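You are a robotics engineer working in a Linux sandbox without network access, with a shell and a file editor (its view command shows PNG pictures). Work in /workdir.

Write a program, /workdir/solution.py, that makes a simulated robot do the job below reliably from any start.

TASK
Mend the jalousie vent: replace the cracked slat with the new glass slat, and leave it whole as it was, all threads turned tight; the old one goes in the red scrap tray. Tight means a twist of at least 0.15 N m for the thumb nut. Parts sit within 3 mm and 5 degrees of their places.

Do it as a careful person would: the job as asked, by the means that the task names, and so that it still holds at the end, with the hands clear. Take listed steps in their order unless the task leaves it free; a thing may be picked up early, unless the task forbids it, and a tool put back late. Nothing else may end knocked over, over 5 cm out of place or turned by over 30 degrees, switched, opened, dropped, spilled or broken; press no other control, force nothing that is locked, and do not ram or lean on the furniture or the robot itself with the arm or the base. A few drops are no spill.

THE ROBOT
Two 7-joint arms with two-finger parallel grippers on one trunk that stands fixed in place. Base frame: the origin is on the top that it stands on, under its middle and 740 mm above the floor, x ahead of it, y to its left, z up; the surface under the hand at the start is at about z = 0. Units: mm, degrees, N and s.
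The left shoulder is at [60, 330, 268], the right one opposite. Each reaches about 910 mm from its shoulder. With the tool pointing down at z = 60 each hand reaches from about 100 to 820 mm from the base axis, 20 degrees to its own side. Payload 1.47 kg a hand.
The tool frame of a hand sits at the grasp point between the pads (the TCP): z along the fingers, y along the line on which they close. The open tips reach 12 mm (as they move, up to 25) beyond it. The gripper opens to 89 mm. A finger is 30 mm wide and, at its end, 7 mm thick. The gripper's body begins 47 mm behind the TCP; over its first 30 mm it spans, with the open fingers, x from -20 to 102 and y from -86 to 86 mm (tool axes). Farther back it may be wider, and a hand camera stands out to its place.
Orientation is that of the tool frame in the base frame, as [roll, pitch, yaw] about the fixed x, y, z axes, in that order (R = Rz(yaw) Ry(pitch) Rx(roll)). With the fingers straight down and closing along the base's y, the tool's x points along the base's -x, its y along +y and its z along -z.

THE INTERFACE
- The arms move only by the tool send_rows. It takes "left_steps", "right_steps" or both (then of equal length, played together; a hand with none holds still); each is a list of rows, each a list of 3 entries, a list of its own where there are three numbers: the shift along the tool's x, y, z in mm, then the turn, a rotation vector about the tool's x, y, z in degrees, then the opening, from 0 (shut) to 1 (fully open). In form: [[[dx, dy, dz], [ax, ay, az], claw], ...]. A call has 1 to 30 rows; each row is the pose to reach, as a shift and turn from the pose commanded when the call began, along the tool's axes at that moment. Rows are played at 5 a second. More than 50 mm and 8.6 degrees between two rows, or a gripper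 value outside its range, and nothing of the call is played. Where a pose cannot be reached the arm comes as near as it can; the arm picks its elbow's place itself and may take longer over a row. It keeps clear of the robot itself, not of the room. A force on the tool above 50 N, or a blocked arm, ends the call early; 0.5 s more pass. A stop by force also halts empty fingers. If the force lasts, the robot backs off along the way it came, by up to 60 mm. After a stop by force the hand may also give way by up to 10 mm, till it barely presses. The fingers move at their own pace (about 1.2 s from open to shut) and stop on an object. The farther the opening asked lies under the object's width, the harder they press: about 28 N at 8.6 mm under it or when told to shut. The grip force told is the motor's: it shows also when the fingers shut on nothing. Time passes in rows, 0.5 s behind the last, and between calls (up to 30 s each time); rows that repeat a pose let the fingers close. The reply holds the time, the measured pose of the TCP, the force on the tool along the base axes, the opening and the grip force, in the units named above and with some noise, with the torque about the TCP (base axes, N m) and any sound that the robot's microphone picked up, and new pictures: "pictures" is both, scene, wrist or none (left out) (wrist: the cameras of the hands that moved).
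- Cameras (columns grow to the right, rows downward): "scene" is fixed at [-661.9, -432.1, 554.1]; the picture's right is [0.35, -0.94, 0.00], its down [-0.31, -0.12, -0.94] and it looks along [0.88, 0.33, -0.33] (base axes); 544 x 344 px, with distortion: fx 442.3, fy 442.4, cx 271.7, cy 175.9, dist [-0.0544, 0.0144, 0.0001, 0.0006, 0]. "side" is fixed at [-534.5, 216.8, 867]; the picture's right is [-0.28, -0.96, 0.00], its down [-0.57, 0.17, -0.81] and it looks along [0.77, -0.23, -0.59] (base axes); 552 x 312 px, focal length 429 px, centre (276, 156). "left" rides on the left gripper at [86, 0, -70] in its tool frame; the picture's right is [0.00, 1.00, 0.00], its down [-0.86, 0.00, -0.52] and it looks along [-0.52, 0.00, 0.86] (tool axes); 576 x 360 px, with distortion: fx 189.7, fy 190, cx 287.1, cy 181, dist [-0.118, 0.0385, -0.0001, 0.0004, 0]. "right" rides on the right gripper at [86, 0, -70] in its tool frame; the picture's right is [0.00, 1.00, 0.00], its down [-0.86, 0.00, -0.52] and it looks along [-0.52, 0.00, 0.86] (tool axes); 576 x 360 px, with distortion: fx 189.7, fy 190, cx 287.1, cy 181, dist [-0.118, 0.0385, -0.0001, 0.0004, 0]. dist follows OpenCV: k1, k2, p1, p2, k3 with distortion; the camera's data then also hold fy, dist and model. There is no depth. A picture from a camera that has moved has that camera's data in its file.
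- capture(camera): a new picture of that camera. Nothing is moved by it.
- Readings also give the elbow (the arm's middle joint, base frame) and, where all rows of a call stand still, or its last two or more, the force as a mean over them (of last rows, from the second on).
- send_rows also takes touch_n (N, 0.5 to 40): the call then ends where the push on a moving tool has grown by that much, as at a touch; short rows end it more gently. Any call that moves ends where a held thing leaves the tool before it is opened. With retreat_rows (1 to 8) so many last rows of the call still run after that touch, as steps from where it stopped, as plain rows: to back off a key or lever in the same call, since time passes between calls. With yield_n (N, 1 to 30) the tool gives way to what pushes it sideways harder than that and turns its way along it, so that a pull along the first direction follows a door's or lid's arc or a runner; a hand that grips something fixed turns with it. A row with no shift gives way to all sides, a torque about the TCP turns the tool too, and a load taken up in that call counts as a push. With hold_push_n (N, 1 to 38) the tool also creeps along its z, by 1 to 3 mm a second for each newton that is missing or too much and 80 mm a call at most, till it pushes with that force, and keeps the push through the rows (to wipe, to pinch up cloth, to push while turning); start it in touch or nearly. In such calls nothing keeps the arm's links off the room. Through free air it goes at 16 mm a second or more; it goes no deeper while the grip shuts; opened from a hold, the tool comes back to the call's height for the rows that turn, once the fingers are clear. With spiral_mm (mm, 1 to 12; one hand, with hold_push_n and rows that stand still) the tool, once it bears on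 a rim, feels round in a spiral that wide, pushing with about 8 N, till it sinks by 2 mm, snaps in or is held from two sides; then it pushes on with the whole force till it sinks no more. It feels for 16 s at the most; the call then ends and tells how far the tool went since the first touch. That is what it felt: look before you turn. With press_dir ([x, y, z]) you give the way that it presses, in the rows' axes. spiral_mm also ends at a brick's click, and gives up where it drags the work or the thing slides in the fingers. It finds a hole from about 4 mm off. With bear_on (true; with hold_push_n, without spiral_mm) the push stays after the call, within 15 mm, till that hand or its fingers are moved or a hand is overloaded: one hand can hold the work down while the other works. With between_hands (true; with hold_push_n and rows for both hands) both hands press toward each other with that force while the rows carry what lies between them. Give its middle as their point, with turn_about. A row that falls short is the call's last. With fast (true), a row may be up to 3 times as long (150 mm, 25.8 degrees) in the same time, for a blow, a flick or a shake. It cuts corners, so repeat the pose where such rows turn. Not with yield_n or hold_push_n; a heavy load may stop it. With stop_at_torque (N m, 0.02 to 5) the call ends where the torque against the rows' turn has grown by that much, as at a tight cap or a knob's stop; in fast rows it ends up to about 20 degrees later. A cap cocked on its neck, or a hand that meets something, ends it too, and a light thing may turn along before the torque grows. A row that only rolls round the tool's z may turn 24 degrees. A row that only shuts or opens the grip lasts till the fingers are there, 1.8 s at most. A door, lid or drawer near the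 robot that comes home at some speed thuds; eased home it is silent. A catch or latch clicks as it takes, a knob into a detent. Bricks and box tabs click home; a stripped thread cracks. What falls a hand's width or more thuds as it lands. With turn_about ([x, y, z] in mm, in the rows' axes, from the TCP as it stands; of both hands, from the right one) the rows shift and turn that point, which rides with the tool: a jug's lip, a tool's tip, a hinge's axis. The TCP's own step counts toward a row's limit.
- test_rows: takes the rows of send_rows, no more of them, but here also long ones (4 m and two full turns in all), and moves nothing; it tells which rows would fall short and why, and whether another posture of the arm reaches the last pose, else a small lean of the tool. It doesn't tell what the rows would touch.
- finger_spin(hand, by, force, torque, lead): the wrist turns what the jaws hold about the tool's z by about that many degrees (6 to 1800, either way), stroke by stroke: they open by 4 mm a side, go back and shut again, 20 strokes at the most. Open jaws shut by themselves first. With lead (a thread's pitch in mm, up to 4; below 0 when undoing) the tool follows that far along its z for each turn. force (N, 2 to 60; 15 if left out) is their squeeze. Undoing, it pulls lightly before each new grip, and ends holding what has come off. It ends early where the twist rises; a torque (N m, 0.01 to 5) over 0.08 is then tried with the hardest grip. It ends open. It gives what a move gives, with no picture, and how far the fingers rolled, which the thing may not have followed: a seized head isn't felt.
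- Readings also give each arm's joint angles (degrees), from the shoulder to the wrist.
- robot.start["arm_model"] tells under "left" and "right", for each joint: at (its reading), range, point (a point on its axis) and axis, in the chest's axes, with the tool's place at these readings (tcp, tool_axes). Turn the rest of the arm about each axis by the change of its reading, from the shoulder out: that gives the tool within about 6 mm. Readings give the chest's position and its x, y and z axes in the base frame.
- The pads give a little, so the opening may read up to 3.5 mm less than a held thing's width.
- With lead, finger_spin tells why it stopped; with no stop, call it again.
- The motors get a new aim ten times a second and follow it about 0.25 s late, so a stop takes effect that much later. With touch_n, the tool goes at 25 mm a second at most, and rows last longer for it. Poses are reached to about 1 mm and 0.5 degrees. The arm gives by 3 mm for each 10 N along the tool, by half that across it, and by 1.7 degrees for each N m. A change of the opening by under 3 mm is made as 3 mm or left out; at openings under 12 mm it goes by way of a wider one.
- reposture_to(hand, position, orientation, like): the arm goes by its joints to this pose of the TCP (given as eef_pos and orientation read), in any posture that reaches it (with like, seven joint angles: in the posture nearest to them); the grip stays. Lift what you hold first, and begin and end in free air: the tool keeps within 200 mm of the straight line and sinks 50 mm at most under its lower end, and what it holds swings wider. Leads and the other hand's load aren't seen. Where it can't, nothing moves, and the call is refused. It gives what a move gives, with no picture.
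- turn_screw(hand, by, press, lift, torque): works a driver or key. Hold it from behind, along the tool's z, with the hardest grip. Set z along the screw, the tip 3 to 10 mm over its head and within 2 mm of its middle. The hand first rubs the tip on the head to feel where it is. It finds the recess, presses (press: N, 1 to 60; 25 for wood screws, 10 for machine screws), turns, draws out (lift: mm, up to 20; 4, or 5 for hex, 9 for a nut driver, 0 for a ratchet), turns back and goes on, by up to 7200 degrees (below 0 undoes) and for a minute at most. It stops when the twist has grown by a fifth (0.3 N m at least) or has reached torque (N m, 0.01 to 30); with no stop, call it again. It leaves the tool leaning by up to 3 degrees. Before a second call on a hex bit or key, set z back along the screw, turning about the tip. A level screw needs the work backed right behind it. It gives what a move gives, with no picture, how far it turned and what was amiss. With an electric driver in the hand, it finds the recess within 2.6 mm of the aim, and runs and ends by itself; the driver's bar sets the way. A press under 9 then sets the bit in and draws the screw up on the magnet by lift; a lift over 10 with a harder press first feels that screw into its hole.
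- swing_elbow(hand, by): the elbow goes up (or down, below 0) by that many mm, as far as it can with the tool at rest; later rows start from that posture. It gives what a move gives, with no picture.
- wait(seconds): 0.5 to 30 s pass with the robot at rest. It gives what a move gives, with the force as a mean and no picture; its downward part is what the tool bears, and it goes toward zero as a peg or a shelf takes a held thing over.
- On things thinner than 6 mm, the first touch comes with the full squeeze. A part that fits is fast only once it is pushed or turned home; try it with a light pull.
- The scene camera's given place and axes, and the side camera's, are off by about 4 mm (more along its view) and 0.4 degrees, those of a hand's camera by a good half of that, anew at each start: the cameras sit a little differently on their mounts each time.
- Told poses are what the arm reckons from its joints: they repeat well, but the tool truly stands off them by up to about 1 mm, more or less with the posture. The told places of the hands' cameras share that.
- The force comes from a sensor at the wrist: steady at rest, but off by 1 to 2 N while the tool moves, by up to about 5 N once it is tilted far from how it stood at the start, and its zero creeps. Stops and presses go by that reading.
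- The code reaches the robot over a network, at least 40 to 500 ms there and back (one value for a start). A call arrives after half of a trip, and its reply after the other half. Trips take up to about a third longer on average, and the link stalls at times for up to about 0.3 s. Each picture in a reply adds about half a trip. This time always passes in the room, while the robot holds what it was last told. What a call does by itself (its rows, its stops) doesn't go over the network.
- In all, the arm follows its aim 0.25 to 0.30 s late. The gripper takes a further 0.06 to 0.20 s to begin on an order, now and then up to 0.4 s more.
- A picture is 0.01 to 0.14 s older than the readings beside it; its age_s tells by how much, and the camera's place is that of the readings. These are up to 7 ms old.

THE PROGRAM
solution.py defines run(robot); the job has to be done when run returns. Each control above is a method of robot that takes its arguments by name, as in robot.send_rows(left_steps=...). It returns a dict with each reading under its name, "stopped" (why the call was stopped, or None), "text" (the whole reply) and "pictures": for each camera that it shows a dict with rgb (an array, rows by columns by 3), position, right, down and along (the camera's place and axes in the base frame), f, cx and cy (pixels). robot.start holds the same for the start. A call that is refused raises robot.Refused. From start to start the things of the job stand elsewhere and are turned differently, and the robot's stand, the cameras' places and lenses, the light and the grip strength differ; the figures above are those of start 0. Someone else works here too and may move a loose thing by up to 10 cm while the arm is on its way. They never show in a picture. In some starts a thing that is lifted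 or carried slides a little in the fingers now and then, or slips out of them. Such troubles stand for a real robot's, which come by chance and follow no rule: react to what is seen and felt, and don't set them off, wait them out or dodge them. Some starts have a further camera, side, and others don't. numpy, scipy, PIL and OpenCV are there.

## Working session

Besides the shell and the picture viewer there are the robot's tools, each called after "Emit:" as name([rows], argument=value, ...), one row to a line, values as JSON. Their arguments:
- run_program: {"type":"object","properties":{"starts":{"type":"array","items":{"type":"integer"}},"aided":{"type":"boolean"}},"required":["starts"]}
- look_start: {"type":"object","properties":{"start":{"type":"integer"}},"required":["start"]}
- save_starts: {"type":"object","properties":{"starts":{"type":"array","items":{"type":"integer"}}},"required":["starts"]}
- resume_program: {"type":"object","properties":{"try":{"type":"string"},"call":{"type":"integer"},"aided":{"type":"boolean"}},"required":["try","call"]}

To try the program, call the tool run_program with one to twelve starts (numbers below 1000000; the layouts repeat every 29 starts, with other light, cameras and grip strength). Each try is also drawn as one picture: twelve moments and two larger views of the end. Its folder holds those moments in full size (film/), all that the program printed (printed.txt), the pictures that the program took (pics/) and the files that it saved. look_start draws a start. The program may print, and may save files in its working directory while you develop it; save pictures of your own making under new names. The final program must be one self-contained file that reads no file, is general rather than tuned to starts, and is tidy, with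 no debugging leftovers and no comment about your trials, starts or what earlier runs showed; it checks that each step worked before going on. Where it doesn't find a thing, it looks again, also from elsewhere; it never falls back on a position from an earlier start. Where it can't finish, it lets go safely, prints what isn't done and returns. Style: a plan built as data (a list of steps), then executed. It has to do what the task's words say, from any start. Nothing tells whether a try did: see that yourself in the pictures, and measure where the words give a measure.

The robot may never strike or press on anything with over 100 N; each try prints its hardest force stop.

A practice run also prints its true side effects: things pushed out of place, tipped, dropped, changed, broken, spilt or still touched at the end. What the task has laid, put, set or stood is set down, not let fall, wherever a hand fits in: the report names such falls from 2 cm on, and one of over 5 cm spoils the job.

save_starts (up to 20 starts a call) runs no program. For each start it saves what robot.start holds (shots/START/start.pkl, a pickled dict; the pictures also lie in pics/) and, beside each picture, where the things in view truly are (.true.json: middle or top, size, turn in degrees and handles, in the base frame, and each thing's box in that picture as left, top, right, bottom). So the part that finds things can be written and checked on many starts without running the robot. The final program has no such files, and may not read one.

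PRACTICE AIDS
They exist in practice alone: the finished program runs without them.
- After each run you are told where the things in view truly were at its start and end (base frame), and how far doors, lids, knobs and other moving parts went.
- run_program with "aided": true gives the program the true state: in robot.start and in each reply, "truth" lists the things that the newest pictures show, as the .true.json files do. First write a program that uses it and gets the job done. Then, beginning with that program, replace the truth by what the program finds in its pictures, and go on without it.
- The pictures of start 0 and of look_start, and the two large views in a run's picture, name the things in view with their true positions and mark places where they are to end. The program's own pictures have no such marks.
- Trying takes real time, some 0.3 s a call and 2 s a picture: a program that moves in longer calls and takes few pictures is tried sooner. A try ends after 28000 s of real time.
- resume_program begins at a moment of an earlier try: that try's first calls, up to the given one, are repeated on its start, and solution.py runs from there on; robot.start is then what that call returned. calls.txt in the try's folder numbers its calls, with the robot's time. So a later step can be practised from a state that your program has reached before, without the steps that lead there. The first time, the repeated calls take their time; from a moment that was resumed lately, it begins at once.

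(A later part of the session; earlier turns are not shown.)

```bash
cd /workdir; ls; ls src dev runs | head -100; wc -l src/*.py; cat build.sh; cat dev/t_fits.py
```

```text
__pycache__
build.sh
dev
lay.py
lay2.py
pics
runs
shots
solution.py
src
start0
view
dev:
arm0.py
carve.py
clean.py
colX.npy
col_data.py
col_fit.py
colstat.py
dimfit.py
e1.py
e2.py
e3.py
e4.py
e5.py
kin_test.py
lg.sh
lib0.py
lib1.py
maps.py
mont.py
pics.py
src_ctx4
t_arm.py
t_col.py
t_dbg.py
t_dims.py
t_dims2.py
t_fits.py
t_park.py
t_plan.py
t_probe.py
t_search.py
t_why.py
vis.py
wrap.py

runs:
003_start0
004_start0
005_start0
006_start0
006_start15
007_start0
007_start11
007_start116
007_start14
007_start145
007_start174
007_start18
007_start21
007_start29
007_start58
007_start8
007_start87
008_start0
008_start1
008_start116
008_start29
008_start87
009_start0
009_start14
009_start2
009_start25
010_start0
010_start1
010_start11
010_start14
010_start2
010_start25
010_start4
010_start8
011_start0
011_start11
011_start14
011_start2
011_start25
011_start4
012_start14
013_start4
014_start4
015_start30
015_start32
015_start33
015_start37
015_start38
015_start40
015_start42
015_start45
015_start48
015_start50
015_start55
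016_start11

src:
00_head.py
10_geometry.py
20_views.py
22_shapes.py
24_fit.py
26_things.py
    9 src/00_head.py
   93 src/10_geometry.py
   66 src/20_views.py
  103 src/22_shapes.py
  170 src/24_fit.py
  123 src/26_things.py
  130 src/28_scene.py
   98 src/30_arm.py
  151 src/32_hand.py
  196 src/40_planner.py
  278 src/50_places.py
  383 src/60_worker.py
 1800 total
#!/bin/bash
# build.sh [dev]
cd /workdir; cat src/*.py > dev/clean.py
if [ "$1" = dev ]; then cat dev/clean.py dev/wrap.py > solution.py; else cp dev/clean.py solution.py; fi
python3 -m py_compile solution.py; wc -l solution.py
mkdir -p /tmp/smoke && cd /tmp/smoke && python3 - <<'P'
import runpy,pickle
g=runpy.run_path('/workdir/solution.py')
class R:
    class Refused(Exception): pass
    start=pickle.load(open('/workdir/shots/0/start.pkl','rb'))
g['Worker'](R()); print('smoke ok')
P
# replays logged fits with the current code
import sys; sys.path.insert(0,'/workdir/dev')
from vis import *
NAMES={'vent':'jalousie frame','scrap tray':'red scrap tray','first nut':'thumb nut','second nut':'thumb nut','new slat':'glass slat','slat holder':'slat holder'}
class H: pass
def rebuild(things,tool=None):
    sc=Scene(); h=H(); h.pose=tool; sc.slats[2].name='cracked slat'; by={t.name:t for t in sc.things}
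    for t,(n,local,b) in zip(sc.things,things):
        t.local,t.bearer=local,(h if b in HANDS else by.get(b))
    return sc,h
def err(T,thing,pose):
    c=[t for t in T if t['name']==NAMES.get(thing.name,thing.name)]
    if not c: return np.full(4,np.nan)
    mid=carry(pose,(0,0,{NUT:8,BAR:6,SLAT:37.5}.get(thing.kind,0))); t=min(c,key=lambda t:np.linalg.norm(np.subtract(t['centre'],mid)))
    e=np.r_[mid-t['centre'],wrap(yaw_of(pose)-t['yaw'],90)*(thing.kind is not NUT)]
    if not isinstance(thing.kind,Part): e[2]=0
    return e
def one(r):
    out=[]; things=None
    for l in load(r):
        if l['cam'] not in HANDS or not l.get('truth'): continue
        tool=toolpose(l['read'],l['cam']); v=None
        for f in l.get('fits',[])[:1]:
            things=f['things']; seat=np.array_equal(f['spread'],IN_SEAT)
            if not(seat or np.array_equal(f['spread'],CLOSE_BY)): continue
            sc,h=rebuild(things,tool); t=sc[f['name']]; v=logview(l); e0=err(l['truth'],t,t.pose if seat else f['start']); t0=time.time()
            if seat:
                if np.abs(e0).max()>6: continue
                g=sc.confirm(t,v); pose=g.pose
            else:
                got=[]; real=Fit.convincing
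                Fit.convincing=property(lambda s:got.append(s) or real.fget(s))
                t.local=f['start']; sc.follow(t,v,far=len(l['fits'])>1 or np.abs(e0).max()>3); Fit.convincing=real; g=got[-1]; pose=g.pose
            out.append((r,l['tag'],t.name.replace('first ','').replace('second ','')+(' seat' if seat else ''),e0,err(l['truth'],t,f['pose']),err(l['truth'],t,pose),g.support,g.fill,g.area,g.convincing,time.time()-t0))
        j=l.get('jaws')
        if j and things:
            sc,h=rebuild(things,tool); t=sc[j['name']]; h.pose=j['tool']
            for o in sc.things:
                if o.bearer is h and o is not t: o.rest(None)
            t.rest(j['before'],h); v=v or logview(l); got=[]; real=Fit.convincing; t0=time.time()
            Fit.convincing=property(lambda s:got.append(s) or real.fget(s)); sc.follow_in_jaws(t,v); Fit.convincing=real; g=got[-1]
            out.append((r,l['tag'],t.name.split()[-1]+' jaws',err(l['truth'],t,j['before']),err(l['truth'],t,j['after']),err(l['truth'],t,t.pose),g.support,g.fill,g.area,g.convincing,time.time()-t0))
    return out
if __name__=='__main__':
    from multiprocessing import Pool
    runs=[os.path.basename(os.path.dirname(p)) for pat in sys.argv[1:] for p in sorted(glob.glob(f'runs/{pat}*/log.pkl'))]
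    R=sum(Pool(2).map(one,runs,1),[]); pickle.dump(R,open('/tmp/fits.pkl','wb'))
    for n in sorted({r[2] for r in R}):
        S=[r for r in R if r[2]==n]; q=lambda k:np.nanpercentile([np.linalg.norm(r[k][:3]) for r in S],(50,90,100)).round(1); m=lambda k:np.percentile([r[k] for r in S],(0,10,50)).round(2)
        print('%-18s n%3d conv%3d start%s old%s new%s sup%s fill%s area%d t%.1f'%(n,len(S),sum(r[9] for r in S),q(3),q(4),q(5),m(6),m(7),min(r[8] for r in S),np.mean([r[10] for r in S])))
```

```bash
cd /workdir; cat dev/wrap.py
```

```text
# ================= dev logging =================
import os, pickle, builtins, time, traceback
LOG = open('log.txt', 'w'); PICS = []; STATE = {'n': 0, 't': 0, 'truth': None}
def log(*a): builtins.print(*a, file=LOG, flush=True)
def print(*a):
    log('##', *a)
    if a and ('trouble' in a[0] or 'Not done' in a[0]) and a[0] != STATE.get('said'): STATE['said'] = a[0]; builtins.print(str(a[0])[:90])
def r1(v, n=1): return '[' + ' '.join(('%%.%df' % n) % x for x in np.ravel(v)) + ']'
def p6(P): return r1(np.r_[P[:3, 3], yaw_of(P)])
class Spy:
    def __init__(s, robot): s.r = robot; s.start = robot.start; s.Refused = robot.Refused; s.last = dict(robot.start)
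    def __getattr__(s, name):
        f = getattr(s.r, name)
        def call(**k):
            STATE['n'] += 1
            try: rep = f(**k)
            except s.Refused as e:
                log('%d REFUSED %s %s %s' % (STATE['n'], name, str(e)[:60], r1(k.get('like', []), 0))); raise
            if name == 'capture':
                cam = k['camera']; STATE['truth'] = rep.get('truth')
                PICS.append(dict(tag=str(STATE['n']), cam=cam, pic=rep['pictures'][cam], read={a: b for a, b in s.last.items() if a not in ('pictures', 'truth', 'arm_model')}, truth=rep.get('truth')))
                return rep
            s.last = rep
            h = k.get('hand') or ('left' if 'left_steps' in k else 'right'); rows = k.get(h + '_steps')
            opt = {a: b for a, b in k.items() if a not in (h + '_steps', 'position', 'orientation', 'like', 'hand')}
            what = '%dx%s%s' % (len(rows), r1(rows[-1][0]), r1(rows[-1][1], 0) if np.abs(rows[-1][1]).max() > .5 else '') if rows else 'REPOSE dq%.0f' % np.abs(np.subtract(k['like'], rep[h + '_joint angles'])).max()
            odd = [l[:150] for l in rep['text'].split('\n') if any(w in l for w in ('reach', 'leant', 'sound', 'heard', 'thud', 'crack', 'click', 'went since'))]
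            log('%d t%d %s %s %s-> %s F%s Mz%.2f g%.1f %s %s' % (STATE['n'], rep['time_s'], h[0], what, opt or '', r1(rep[h + '_eef_pos']), r1(rep[h + '_wrist_force']), rep[h + '_moment'][2], rep[h + '_finger_gap'], 'STOP ' + rep['stopped'].split(': ', 1)[-1][:45] if rep['stopped'] else '', odd or ''))
            return rep
        return call
NAMES = {'vent': 'jalousie frame', 'scrap tray': 'red scrap tray', 'first nut': 'thumb nut', 'second nut': 'thumb nut', 'new slat': 'glass slat'}
def true_of(thing, pose):
    c = [t for t in STATE['truth'] or [] if t['name'] == NAMES.get(thing.name, thing.name)]
    if not c: return ''
    mid = carry(pose, (0, 0, {NUT: 8, BAR: 6, SLAT: 37.5}.get(thing.kind, 0)))
    t = min(c, key=lambda t: np.linalg.norm(np.subtract(t.get('centre', t.get('top')), mid)))
    return 'err%s tilt%s' % (r1(np.r_[mid - t.get('centre', t.get('top')), wrap(yaw_of(pose) - t['yaw'], 90)][[0, 1, 2, 3] if thing.kind.width else [0, 1, 3]]), t.get('tilt'))
_measure, _find, _taped = Scene.measure, Scene.find, Scene.taped_slat
def measure(self, thing, pose, views, spread, *a, **k):
    f = _measure(self, thing, pose, views, spread, *a, **k)
    log('   fit@%s %s %s d%s s%.2f n%d %s %s' % (PICS[-1]['tag'], thing.name, 'jaws' if spread is IN_JAWS else 'seat' if spread is IN_SEAT else '', r1(six_of(inverse(pose) @ f.pose)), f.support, f.agreeing, true_of(thing, f.pose), 'mount' + r1(six_of(f.mount), 2) if k.get('with_mount') else ''))
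    PICS[-1].setdefault('fits', []).append(dict(name=thing.name, start=pose, pose=f.pose, spread=spread, camera=views[-1].pose, things=[(t.name, t.local, getattr(t.bearer, 'name', None)) for t in self.things]))
    return f
def find(self, thing, views, low, high):
    f = _find(self, thing, views, low, high)
    log('   find@%s %s %s' % (PICS[-1]['tag'], thing.name, f and '%s s%.2f n%d %s' % (p6(f.pose), f.support, f.agreeing, true_of(thing, f.pose))))
    return f
def taped(self, views):
    face = lattice(np.linspace(-65, 65, 40), 0, np.linspace(35, 73, 12))
    log('   blue', r1([np.sum(evidence(views, "blue", carry(slat.pose, face), self.boxes(slat))) for slat in self.slats]))
    return _taped(self, views)
_jaws = Scene.follow_in_jaws
def jaws(self, part, view):
    global fit
    before, got, real = part.pose, [], fit
    fit = lambda *a, **k: got.append(real(*a, **k)) or got[-1]
    try: _jaws(self, part, view)
    finally: fit = real
    f = got[-1]
    log('   jaws@%s %s d%s s%.2f n%d %s own tilt%.1f' % (PICS[-1]['tag'], part.name, r1(six_of(inverse(before) @ part.pose)), f.support, f.agreeing, true_of(part, part.pose), np.degrees(np.arccos(min(1, part.pose[2, 2])))))
    PICS[-1]['jaws'] = dict(name=part.name, before=before, after=part.pose, tool=part.bearer.pose, camera=view.pose)
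Scene.follow_in_jaws = jaws
Scene.measure, Scene.find, Scene.taped_slat = measure, find, taped
_run = run
def run(robot):
    try: _run(Spy(robot))
    except Exception:
        log(traceback.format_exc()); builtins.print('CRASH', traceback.format_exc()[-300:])
    finally:
        pickle.dump(PICS, open('log.pkl', 'wb')); log('cpu', time.process_time())
```

```bash
cd /workdir; sed -i "s/'scrap tray':'red scrap tray'/'scrap tray':'scrap tray'/" dev/t_fits.py; (time python3 dev/t_fits.py 015 > /tmp/fits.out 2>&1 &) ; cat src/00_head.py src/10_geometry.py src/20_views.py src/22_shapes.py src/24_fit.py
```

```text
"""Mend the jalousie vent: swap the cracked slat for the new one and fasten the keeper bar again."""
import dataclasses
import itertools
import math

import cv2
import numpy as np
from scipy import ndimage, spatial
from scipy.spatial.transform import Rotation


# ---------------------------------------------------------------- geometry

UP = np.array([0.0, 0.0, 1.0])


def vec(*values):
    return np.array(values, float)


def unit(v):
    return v / np.linalg.norm(v, axis=-1, keepdims=True)


def wrap(angle, period=360.0):
    return (angle + period / 2) % period - period / 2


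def heading(v):
    return math.degrees(math.atan2(v[1], v[0]))


def shift(x=0.0, y=0.0, z=0.0):
    pose = np.eye(4)
    pose[:3, 3] = x, y, z
    return pose


def turn(x=0.0, y=0.0, z=0.0):
    """The pose that turns by a rotation vector, in degrees."""
    pose = np.eye(4)
    pose[:3, :3] = cv2.Rodrigues(np.radians(vec(x, y, z)))[0]
    return pose


def flat(x, y, yaw, z=0.0):
    return shift(x, y, z) @ turn(z=yaw)


def nudge(six):
    return shift(*six[:3]) @ turn(*six[3:])


def nudges(sixes):
    poses = np.tile(np.eye(4), (len(sixes), 1, 1))
    poses[:, :3, 3], poses[:, :3, :3] = sixes[:, :3], Rotation.from_rotvec(sixes[:, 3:], degrees=True).as_matrix()
    return poses


def six_of(pose):
    return np.r_[pose[:3, 3], Rotation.from_matrix(pose[:3, :3]).as_rotvec(degrees=True)]


def inverse(pose):
    return np.linalg.inv(pose)


def carry(pose, points):
    return np.asarray(points, float) @ pose[:3, :3].T + pose[:3, 3]


def carry_each(poses, points):
    return points @ poses[:, :3, :3].transpose(0, 2, 1) + poses[:, None, :3, 3]


def raised(pose, height):
    return shift(z=height) @ pose


def yaw_of(pose):
    return heading(pose[:3, 0])


def levelled(pose):
    return flat(*pose[:2, 3], yaw_of(pose))


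def tilt_of(pose):
    return math.degrees(math.acos(np.clip(pose[2, 2], -1, 1)))


def apart(first, second):
    """The distance and the angle between two poses."""
    step = six_of(inverse(first) @ second)
    return np.linalg.norm(step[:3]), np.linalg.norm(step[3:])


def lattice(xs, ys, zs):
    return np.array(list(itertools.product(np.atleast_1d(xs), np.atleast_1d(ys), np.atleast_1d(zs))), float)


DOWN = turn(x=180)


# ---------------------------------------------------------------- pictures

# The shades of each colour as log(red / green), log(blue / green) and log(green), told from those of the table's wood.
WOOD = vec(0.12, -0.25, 5.0)
COLOURS = {
    "yellow": [(0.08, -0.5, 0.2), (0.15, -0.9, -0.4), (-0.03, -0.27, 0.3)],
    "brown": [(0.17, 0.08, -0.6), (0.24, -0.1, -1), (0.06, 0.24, -0.2)],
    "red": [(0.54, 0.09, -0.8)],
    "glass": [(-0.26, 0.1, -0.2), (-0.18, 0.01, -0.3), (-0.27, 0.13, 0.3)],
    "white": [(-0.11, 0.22, 0.5), (-0.1, 0.17, 0.5)],
    "blue": [(-0.5, 0.6, -0.5)],
    "other": [(0.01, 0, 0.3), (0.08, -0.2, -0.6), (0, 0.04, 0.3), (-0.28, -0.3, -0.9), (-0.11, 0.15, -1.7), (-0.38, -0.05, -0.7), (0.02, -0.15, -0.7)]}
COLOUR_SCALE = vec(1.0, 1.0, 0.12)


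def sample(image, pixels):
    """The image's values at these pixels, which lie along the last axis."""
    grid = pixels.reshape(len(pixels), -1, 2).astype(np.float32)
    values = cv2.remap(image, grid, None, cv2.INTER_LINEAR, borderMode=cv2.BORDER_REPLICATE)
    return values.reshape(pixels.shape[:-1] + image.shape[2:])


class View:
    """One picture, its camera, and for each colour a map of how likely a pixel is of it."""

    def __init__(self, picture, mount=np.eye(4), hidden_by=None):
        self.rgb = picture["rgb"].astype(np.float32)
        self.told = np.eye(4)
        self.told[:3] = np.column_stack([picture[key] for key in ("right", "down", "along", "position")])
        self.pose = self.told @ mount
        self.focal = vec(picture["f"], picture.get("fy", picture["f"]))
        self.centre = vec(picture["cx"], picture["cy"])
        self.distortion = picture.get("dist", [0.0] * 5)
        self.hidden_by = hidden_by or Boxes()
        tone = np.log(cv2.GaussianBlur(self.rgb, (0, 0), 0.6) + 8)
        tone = np.stack([tone[..., 0] - tone[..., 1], tone[..., 2] - tone[..., 1], tone[..., 1]], axis=-1)
        some, wood = tone[::4, ::4].reshape(-1, 3), WOOD
        for reach in (0.1, 0.08, 0.06):
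            near = some[np.linalg.norm((some - wood) * COLOUR_SCALE, axis=1) < reach]
            wood = np.median(near, axis=0) if len(near) > 100 else wood
        tone = ((tone - wood) * COLOUR_SCALE).reshape(-1, 3)
        misses = np.array([spatial.distance.cdist(np.multiply(shades, COLOUR_SCALE), tone, "sqeuclidean").min(axis=0)
                           for shades in COLOURS.values()], np.float32).reshape(len(COLOURS), *self.rgb.shape[:2])
        odds = np.exp((misses.min(axis=0) - misses) / 0.005)
        self.maps = dict(zip(COLOURS, odds / odds.sum(axis=0)))

    def project(self, points, pose=None):
        """The pixels of the points, and which of them lie in the picture."""
        local = carry(inverse(self.pose if pose is None else pose), points)
        ray = local[..., :2] / np.maximum(local[..., 2:], 1.0)
        x, y = ray[..., 0], ray[..., 1]
        k1, k2, p1, p2, k3 = self.distortion
        r2 = x * x + y * y
        skew = np.stack([2 * p1 * x * y + p2 * (r2 + 2 * x * x), p1 * (r2 + 2 * y * y) + 2 * p2 * x * y], axis=-1)
        pixels = (ray * (1 + r2 * (k1 + r2 * (k2 + r2 * k3)))[..., None] + skew) * self.focal + self.centre
        inside = np.all((pixels > 3) & (pixels < vec(*self.rgb.shape[1::-1]) - 4), axis=-1)
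        return pixels, inside & (local[..., 2] > 10) & (r2 < 5)

    def rays(self):
        """The way that every other pixel looks, in the base frame."""
        columns, rows = np.meshgrid(*(np.arange(0.5, length, 2) for length in self.rgb.shape[1::-1]))
        pixels = (np.stack([columns, rows], axis=-1) - self.centre) / self.focal
        ideal = cv2.undistortPoints(pixels.reshape(-1, 1, 2), np.eye(3), vec(*self.distortion)).reshape(pixels.shape)
        return unit(np.dstack([ideal, np.ones_like(rows)])) @ self.pose[:3, :3].T


# ---------------------------------------------------------------- shapes

class Boxes:
    """A set of boxes, each given by the pose of its middle and its size."""

    def __init__(self, boxes=()):
        self.boxes = list(boxes)

    def __add__(self, other):
        return Boxes(self.boxes + other.boxes)

    def at(self, pose):
        return Boxes((pose @ middle, size) for middle, size in self.boxes)

    def distance(self, points):
        nearest = np.full(points.shape[:-1], 1000.0)
        for middle, size in self.boxes:
            beyond = np.abs(carry(inverse(middle), points)) - np.divide(size, 2)
            nearest = np.minimum(nearest, np.linalg.norm(np.maximum(beyond, 0), axis=-1) + np.minimum(beyond.max(axis=-1), 0))
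        return nearest

    def entry(self, eye, ways, grown=-0.5):
        """After how many lengths of each way a line from the eye enters a box."""
        nearest = np.full(ways.shape[:-1], 5000.0)
        for middle, size in self.boxes:
            start, half, way = carry(inverse(middle), eye), np.divide(size, 2) + grown, ways @ middle[:3, :3] + 1e-9
            low, high = (-half - start) / way, (half - start) / way
            enter, leave = np.minimum(low, high).max(axis=-1), np.maximum(low, high).min(axis=-1)
            nearest = np.where((enter < leave) & (leave > 0), np.minimum(nearest, enter), nearest)
        return nearest

    def hide(self, eye, points):
        return self.entry(eye, points - eye) < 1


class Solid:
    """An upright prism of one colour. With top_only, the colour shows on its top face alone."""

    def __init__(self, colour, middle, size, sides=4, top_only=False):
        self.colour, self.middle, self.size, self.top_only = colour, middle, vec(*size), top_only
        angles = np.radians(45 + 360 * np.arange(sides) / sides)
        self.outline = np.c_[np.cos(angles), np.sin(angles), np.zeros(sides)] * self.size / (2 ** 0.5 if sides == 4 else 2)
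        self.box = (middle, self.size * (1 if sides == 4 else vec(0.7, 0.7, 1)))

    def at(self, pose):
        return Solid(self.colour, pose @ self.middle, self.size, len(self.outline), self.top_only)

    def edges(self):
        """For points along the edges: the point, the edge's way, the normals of its two faces, and a point within."""
        top, ways = self.size[2] / 2 * UP, np.roll(self.outline, -1, axis=0) - self.outline
        normals, lines = unit(np.cross(ways, UP)), []
        for i, (corner, way, normal) in enumerate(zip(self.outline, ways, normals)):
            if self.top_only:
                lines += [(corner + top, way, UP, -UP)]
            else:
                lines += [(corner + top, way, UP, normal), (corner - top, way, -UP, normal),
                          (corner - top, 2 * top, normal, normals[i - 1])]
        rows = []
        for start, way, first, second in lines:
            count = math.ceil(np.linalg.norm(way) / np.clip(self.size.max() / 20, 1.5, 4))
            for point in start + way * (np.arange(count)[:, None] + 0.5) / count:
                rows.append((point, unit(way), first, second, point + unit(top * self.top_only - point)))
        rows = np.array(rows) @ self.middle[:3, :3].T
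        rows[:, [0, 4]] += self.middle[:3, 3]
        return rows

    def faces(self):
        """Points all over the surface, and for each its normal times the area that it stands for."""
        def spread(length):
            return np.array(np.polynomial.legendre.leggauss(max(1, int(length ** 0.5)))) / 2

        rows = []
        for corner, way in zip(self.outline, np.roll(self.outline, -1, axis=0) - self.outline):
            for (a, width), (b, height) in itertools.product(spread(np.linalg.norm(way)).T, spread(self.size[2]).T):
                rows.append((corner + (a + 0.5) * way + b * self.size * UP, np.cross(way, self.size * UP) * width * height))
        for (a, width), (b, height), side in itertools.product(spread(self.size[0]).T, spread(self.size[1]).T, (-1, 1)):
            narrowing = 1 if len(self.outline) == 4 else math.sqrt(1 - 4 * a * a)
            rows.append((vec(a, b * narrowing, side / 2) * self.size, side * UP * width * height * narrowing * self.size[:2].prod()))
        rows = np.array(rows) @ self.middle[:3, :3].T
        return rows[:, 0] + self.middle[:3, 3], rows[:, 1]

    def paint(self):
        """Points that show the colour, and points around that don't."""
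        level = self.size[2] / 2 * UP * self.top_only
        thin, rim = 2 if self.top_only else np.argmin(self.size), 0.6 * self.size.max() ** 0.5 + 6
        counts = np.where(np.arange(3) == thin, 1, np.clip(self.size / 12, 1, 6).astype(int))
        spans = [((np.arange(count) + 0.5) / count - 0.5) * length for length, count in zip(self.size, counts)]
        around = np.concatenate([lattice(*spans[:i], vec(-1, 1) * (self.size[i] / 2 + rim), *spans[i + 1:])
                                 for i in range(3) if i != thin])
        return carry(self.middle, lattice(*spans) + level), carry(self.middle, around + level)


class Shape:
    """A thing as the cameras see it. It looks the same again when turned about z by its period."""

    def __init__(self, solids, period=360, boxes=Boxes()):
        self.solids, self.period = solids, period
        self.boxes = Boxes(solid.box for solid in solids) + boxes
        edges = [solid.edges() for solid in solids]
        self.edges = np.concatenate(edges)
        self.edge_colours = np.repeat([solid.colour for solid in solids], [len(rows) for rows in edges])


# ---------------------------------------------------------------- finding shapes in pictures

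ON_TABLE = vec(15, 15, 0, 0, 0, 8)
MOUNT_SPREAD = vec(2.5, 2.5, 3.5, 0.3, 0.3, 0.3)


def evidence(views, colour, points, hidden_by=Boxes()):
    """For each point, the share of the views onto it that show the colour there."""
    shown, count = np.zeros(len(points)), np.zeros(len(points))
    for view in views:
        pixels, seen = view.project(points)
        seen[seen] = ~(view.hidden_by + hidden_by).hide(view.pose[:3, 3], points[seen])
        columns, rows = np.rint(pixels[seen]).astype(int).T
        shown[seen] += view.maps[colour][rows, columns]
        count += seen
    return shown / np.maximum(count, 1 + 0.25 * (len(views) > 2))


def search(shape, views, low, high, step, count, blocked=Boxes()):
    """The likeliest places of a shape that stands on the table, between two corners, with their scores."""
    pad = math.ceil((np.linalg.norm(shape.edges[:, 0, :2], axis=1).max() + 30) / step)
    xs, ys = (np.arange(-pad, math.ceil((b - a) / step) + pad) * step + a for a, b in zip(low, high))
    layers, marks = {}, []
    for solid in shape.solids:
        share = 1 / sum(other.colour == solid.colour for other in shape.solids) / len(set(shape.edge_colours))
        for points, sign in zip(solid.paint(), (1.0, -0.7)):
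            for point in points:
                key = solid.colour, step * round(point[2] / step)
                if key not in layers:
                    layers[key] = evidence(views, key[0], lattice(xs, ys, key[1])).reshape(len(xs), -1).astype(np.float32)
                marks.append((layers[key], point, sign * share / len(points)))
    yaws = np.linspace(0, shape.period, max(1, round(shape.period * pad / 80)), endpoint=False)
    scores = np.zeros((len(yaws), len(xs) - 2 * pad, len(ys) - 2 * pad), np.float32)
    for score, yaw in zip(scores, yaws):
        cells = pad + np.rint(carry(turn(z=yaw), [mark[1] for mark in marks])[:, :2] / step).astype(int)
        for (layer, _, weight), (i, j) in zip(marks, cells):
            score += np.float32(weight) * layer[i:i + score.shape[0], j:j + score.shape[1]]
    scores[:, blocked.distance(lattice(xs[pad:-pad], ys[pad:-pad], 8)).reshape(scores.shape[1:]) < 0] = -1
    peaks = np.argwhere(scores == ndimage.maximum_filter(scores, (9, 7, 7), mode=("wrap", "nearest", "nearest")))
    peaks = peaks[np.argsort(-scores[tuple(peaks.T)])[:count]]
    return [(flat(xs[i + pad], ys[j + pad], yaws[k]), float(scores[k, i, j])) for k, i, j in peaks]


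def match_edges(shape, pose, view, camera, hidden_by, reach):
    """Looks across each visible edge of the shape, up to reach pixels, for the picture's edge of that colour."""
    eye, edges = carry(inverse(pose), camera[:3, 3]), shape.edges
    facing = np.einsum("nfk,nk->nf", edges[:, 2:4], eye - edges[:, 0]) > 0
    pixels, seen = view.project(carry(pose, edges[:, 0]), camera)
    seen &= facing[:, 0] != facing[:, 1]
    seen[seen] = ~(shape.boxes.at(pose) + view.hidden_by + hidden_by).hide(camera[:3, 3], carry(pose, edges[seen, 0]))
    edges, pixels, colours = edges[seen], pixels[seen], shape.edge_colours[seen]
    if not len(edges):
        return np.zeros((0, 3)), np.zeros((0, 2)), np.zeros((0, 2)), np.zeros(0)
    along = view.project(carry(pose, edges[:, 0] + edges[:, 1]), camera)[0] - pixels
    outward = unit(along[:, ::-1] * (1, -1) + 1e-9)
    outward *= np.sign(np.sum(outward * (pixels - view.project(carry(pose, edges[:, 4]), camera)[0]), axis=1))[:, None]
    offsets = np.arange(-reach - 2, reach + 2.1, 0.5)
    line = pixels[:, None] + offsets[:, None] * outward[:, None]
    strip = [line + side * outward[:, None, ::-1] * (1, -1) for side in (-1, 0, 1)]
    rgb = np.mean([sample(view.rgb, row) for row in strip], axis=0)
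    colour = np.zeros(line.shape[:2])
    for name in set(colours):
        colour[colours == name] = sample(view.maps[name], line[colours == name])
    steep = np.linalg.norm(rgb[:, 5:-3] - rgb[:, 3:-5], axis=2) + 1e-6
    ends = np.clip(colour[:, :-8] - colour[:, 8:], 0, 1)
    best = np.clip(np.argmax(steep * ends * np.exp(-0.5 * (offsets[4:-4] / reach) ** 2), axis=1), 2, steep.shape[1] - 3)
    rows, near = np.arange(len(best))[:, None], best[:, None] + np.arange(-2, 3)
    crest = np.maximum(steep[rows, near] - 0.6 * steep[rows, near].max(axis=1, keepdims=True), 0)
    offset = np.sum(crest * offsets[4:-4][near], axis=1) / crest.sum(axis=1)
    weight = np.clip(2 * ends[rows[:, 0], best] - 0.5, 0, 1) * np.clip(steep[rows[:, 0], best] / 12, 0, 1)
    return edges[:, 0], pixels + offset[:, None] * outward, outward, weight * np.clip(np.linalg.norm(along, axis=1) * 2, 0, 1) ** 0.5


@dataclasses.dataclass
class Fit:
    """A pose, with how many points of its edges agree with the views and their share, and the same for its area."""
    pose: np.ndarray
    mount: np.ndarray
    agreeing: float
    support: float
    area: float = 0.0
    fill: float = 0.0

    @property
    def convincing(self):
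        return self.support > 0.3 and self.agreeing > 15 or self.fill > 0.6 and self.area > 50


def fit(shape, pose, views, spread=ON_TABLE, reaches=(10, 6, 3, 2), hidden_by=Boxes(), with_mount=False):
    """Lays the shape's edges onto those in the views. spread tells how far off each of the pose's six values may be."""
    spread = np.r_[spread, MOUNT_SPREAD * with_mount]
    free, values = spread > 0, np.zeros(12)

    def unpack(scaled):
        values[free] = scaled * spread[free]
        return pose @ nudge(values[:6]), nudge(values[6:])

    def misses(scaled):
        place, mount = unpack(scaled)
        return np.concatenate([np.sum((view.project(carry(place, points), view.pose @ mount)[0] - found) * outward, axis=1)
                               for view, (points, found, outward, _) in zip(views, matches)])

    scaled = np.zeros(free.sum())
    for reach in reaches:
        place, mount = unpack(scaled)
        matches = [match_edges(shape, place, view, view.pose @ mount, hidden_by, reach) for view in views]
        weights = np.concatenate([match[3] for match in matches])
        for tolerance in reach * vec(0.6, 0.3, 0.2, 0.2):
            miss = misses(scaled)
            slopes = np.column_stack([(misses(scaled + 1e-4 * axis) - miss) / 1e-4 for axis in np.eye(len(scaled))])
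            trust = weights / (1 + (miss / tolerance) ** 2) ** 2
            normal = slopes.T @ (slopes * trust[:, None]) + np.eye(len(scaled))
            scaled = scaled - np.linalg.solve(normal, slopes.T @ (miss * trust) + scaled)
    agreeing = float(np.sum(weights * (np.abs(misses(scaled)) < 0.5 * reaches[-1])))
    return Fit(*unpack(scaled), agreeing, agreeing / max(len(weights), 1))


class Silhouettes:
    """Rates poses of a shape by how well it fills what shows its colour in the views, unless its lookalikes explain that."""

    def __init__(self, shape, views, others, lookalikes, around):
        self.points, self.normals = (np.concatenate(rows) for rows in zip(*(solid.faces() for solid in shape.solids)))
        self.views, self.others, self.around, self.layers = views, others, around, []
        for view in views:
            eye, rays, shown = view.pose[:3, 3], view.rays(), 2 * view.maps[shape.solids[0].colour] - 1
            depth = (others + view.hidden_by).entry(eye, rays)
            explained = lookalikes.entry(eye, rays, grown=2) < depth
            depth, explained = (cv2.resize(layer.astype(np.float32), shown.shape[::-1], interpolation=cv2.INTER_NEAREST)
                                for layer in (depth, explained))
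            self.layers.append(np.dstack([np.minimum(shown, 1 - explained), depth]))

    def look_up(self, points):
        """For each view: the ways to its eye, and at each point 1 for the colour, -1 for another, 0 if it can't tell."""
        for view, layer in zip(self.views, self.layers):
            ways = view.pose[:3, 3] - points
            far = np.linalg.norm(ways, axis=-1)
            pixels, seen = view.project(points)
            shown, depth = np.moveaxis(sample(layer, pixels), -1, 0)
            scale = np.sum(np.square(view.pose[:3, 3] - self.around)) / far ** 3
            yield ways * scale[..., None], shown * (seen & (far < depth + 3))

    def rate(self, poses):
        """For each pose: the area in its colour less that in others, in square mm a view, and that as a share of both."""
        normals = self.normals @ poses[:, :3, :3].transpose(0, 2, 1)
        areas = np.concatenate([np.maximum(np.sum(normals * ways, axis=-1), 0) * shown
                                for ways, shown in self.look_up(carry_each(poses, self.points))], axis=1)
        return areas.sum(axis=1) / len(self.views), areas.sum(axis=1) / (np.abs(areas).sum(axis=1) + 1)

    def at_rest(self, poses):
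        """For each pose, 1 if it bears on the table or the other things, less if it floats or sinks in."""
        points = carry_each(poses, self.points)
        clearance = np.minimum(self.others.distance(points), points[..., 2]).min(axis=1)
        return 0.5 + 0.5 / (1 + np.square(np.maximum(np.abs(clearance - 0.5) - 1.5, 0) / 8))

    def climb(self, poses, spread, resting):
        """Improves the poses by ever smaller random steps, and keeps the few best."""
        def score(poses):
            return self.rate(poses)[0] * (self.at_rest(poses) if resting else 1)

        random, scores, rounds = np.random.default_rng(0), score(poses), 40 if resting else 16
        for scale, count in zip(np.geomspace(1, 0.1, rounds), np.geomspace(120 if resting else 20, 3, rounds)):
            best = np.argsort(-scores)[:round(count)]
            steps = random.normal(size=(len(best), 8 + int(60 / count), 6)) * spread * scale
            steps *= (random.random(steps.shape) < 0.5) * (np.arange(steps.shape[1]) > 0)[:, None]
            trials = poses[best, None] @ nudges(steps.reshape(-1, 6)).reshape(len(best), -1, 4, 4)
            scores = score(trials.reshape(-1, 4, 4)).reshape(len(best), -1)
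            poses, scores = trials[np.arange(len(best)), scores.argmax(axis=1)], scores.max(axis=1)
        return list(poses)
```

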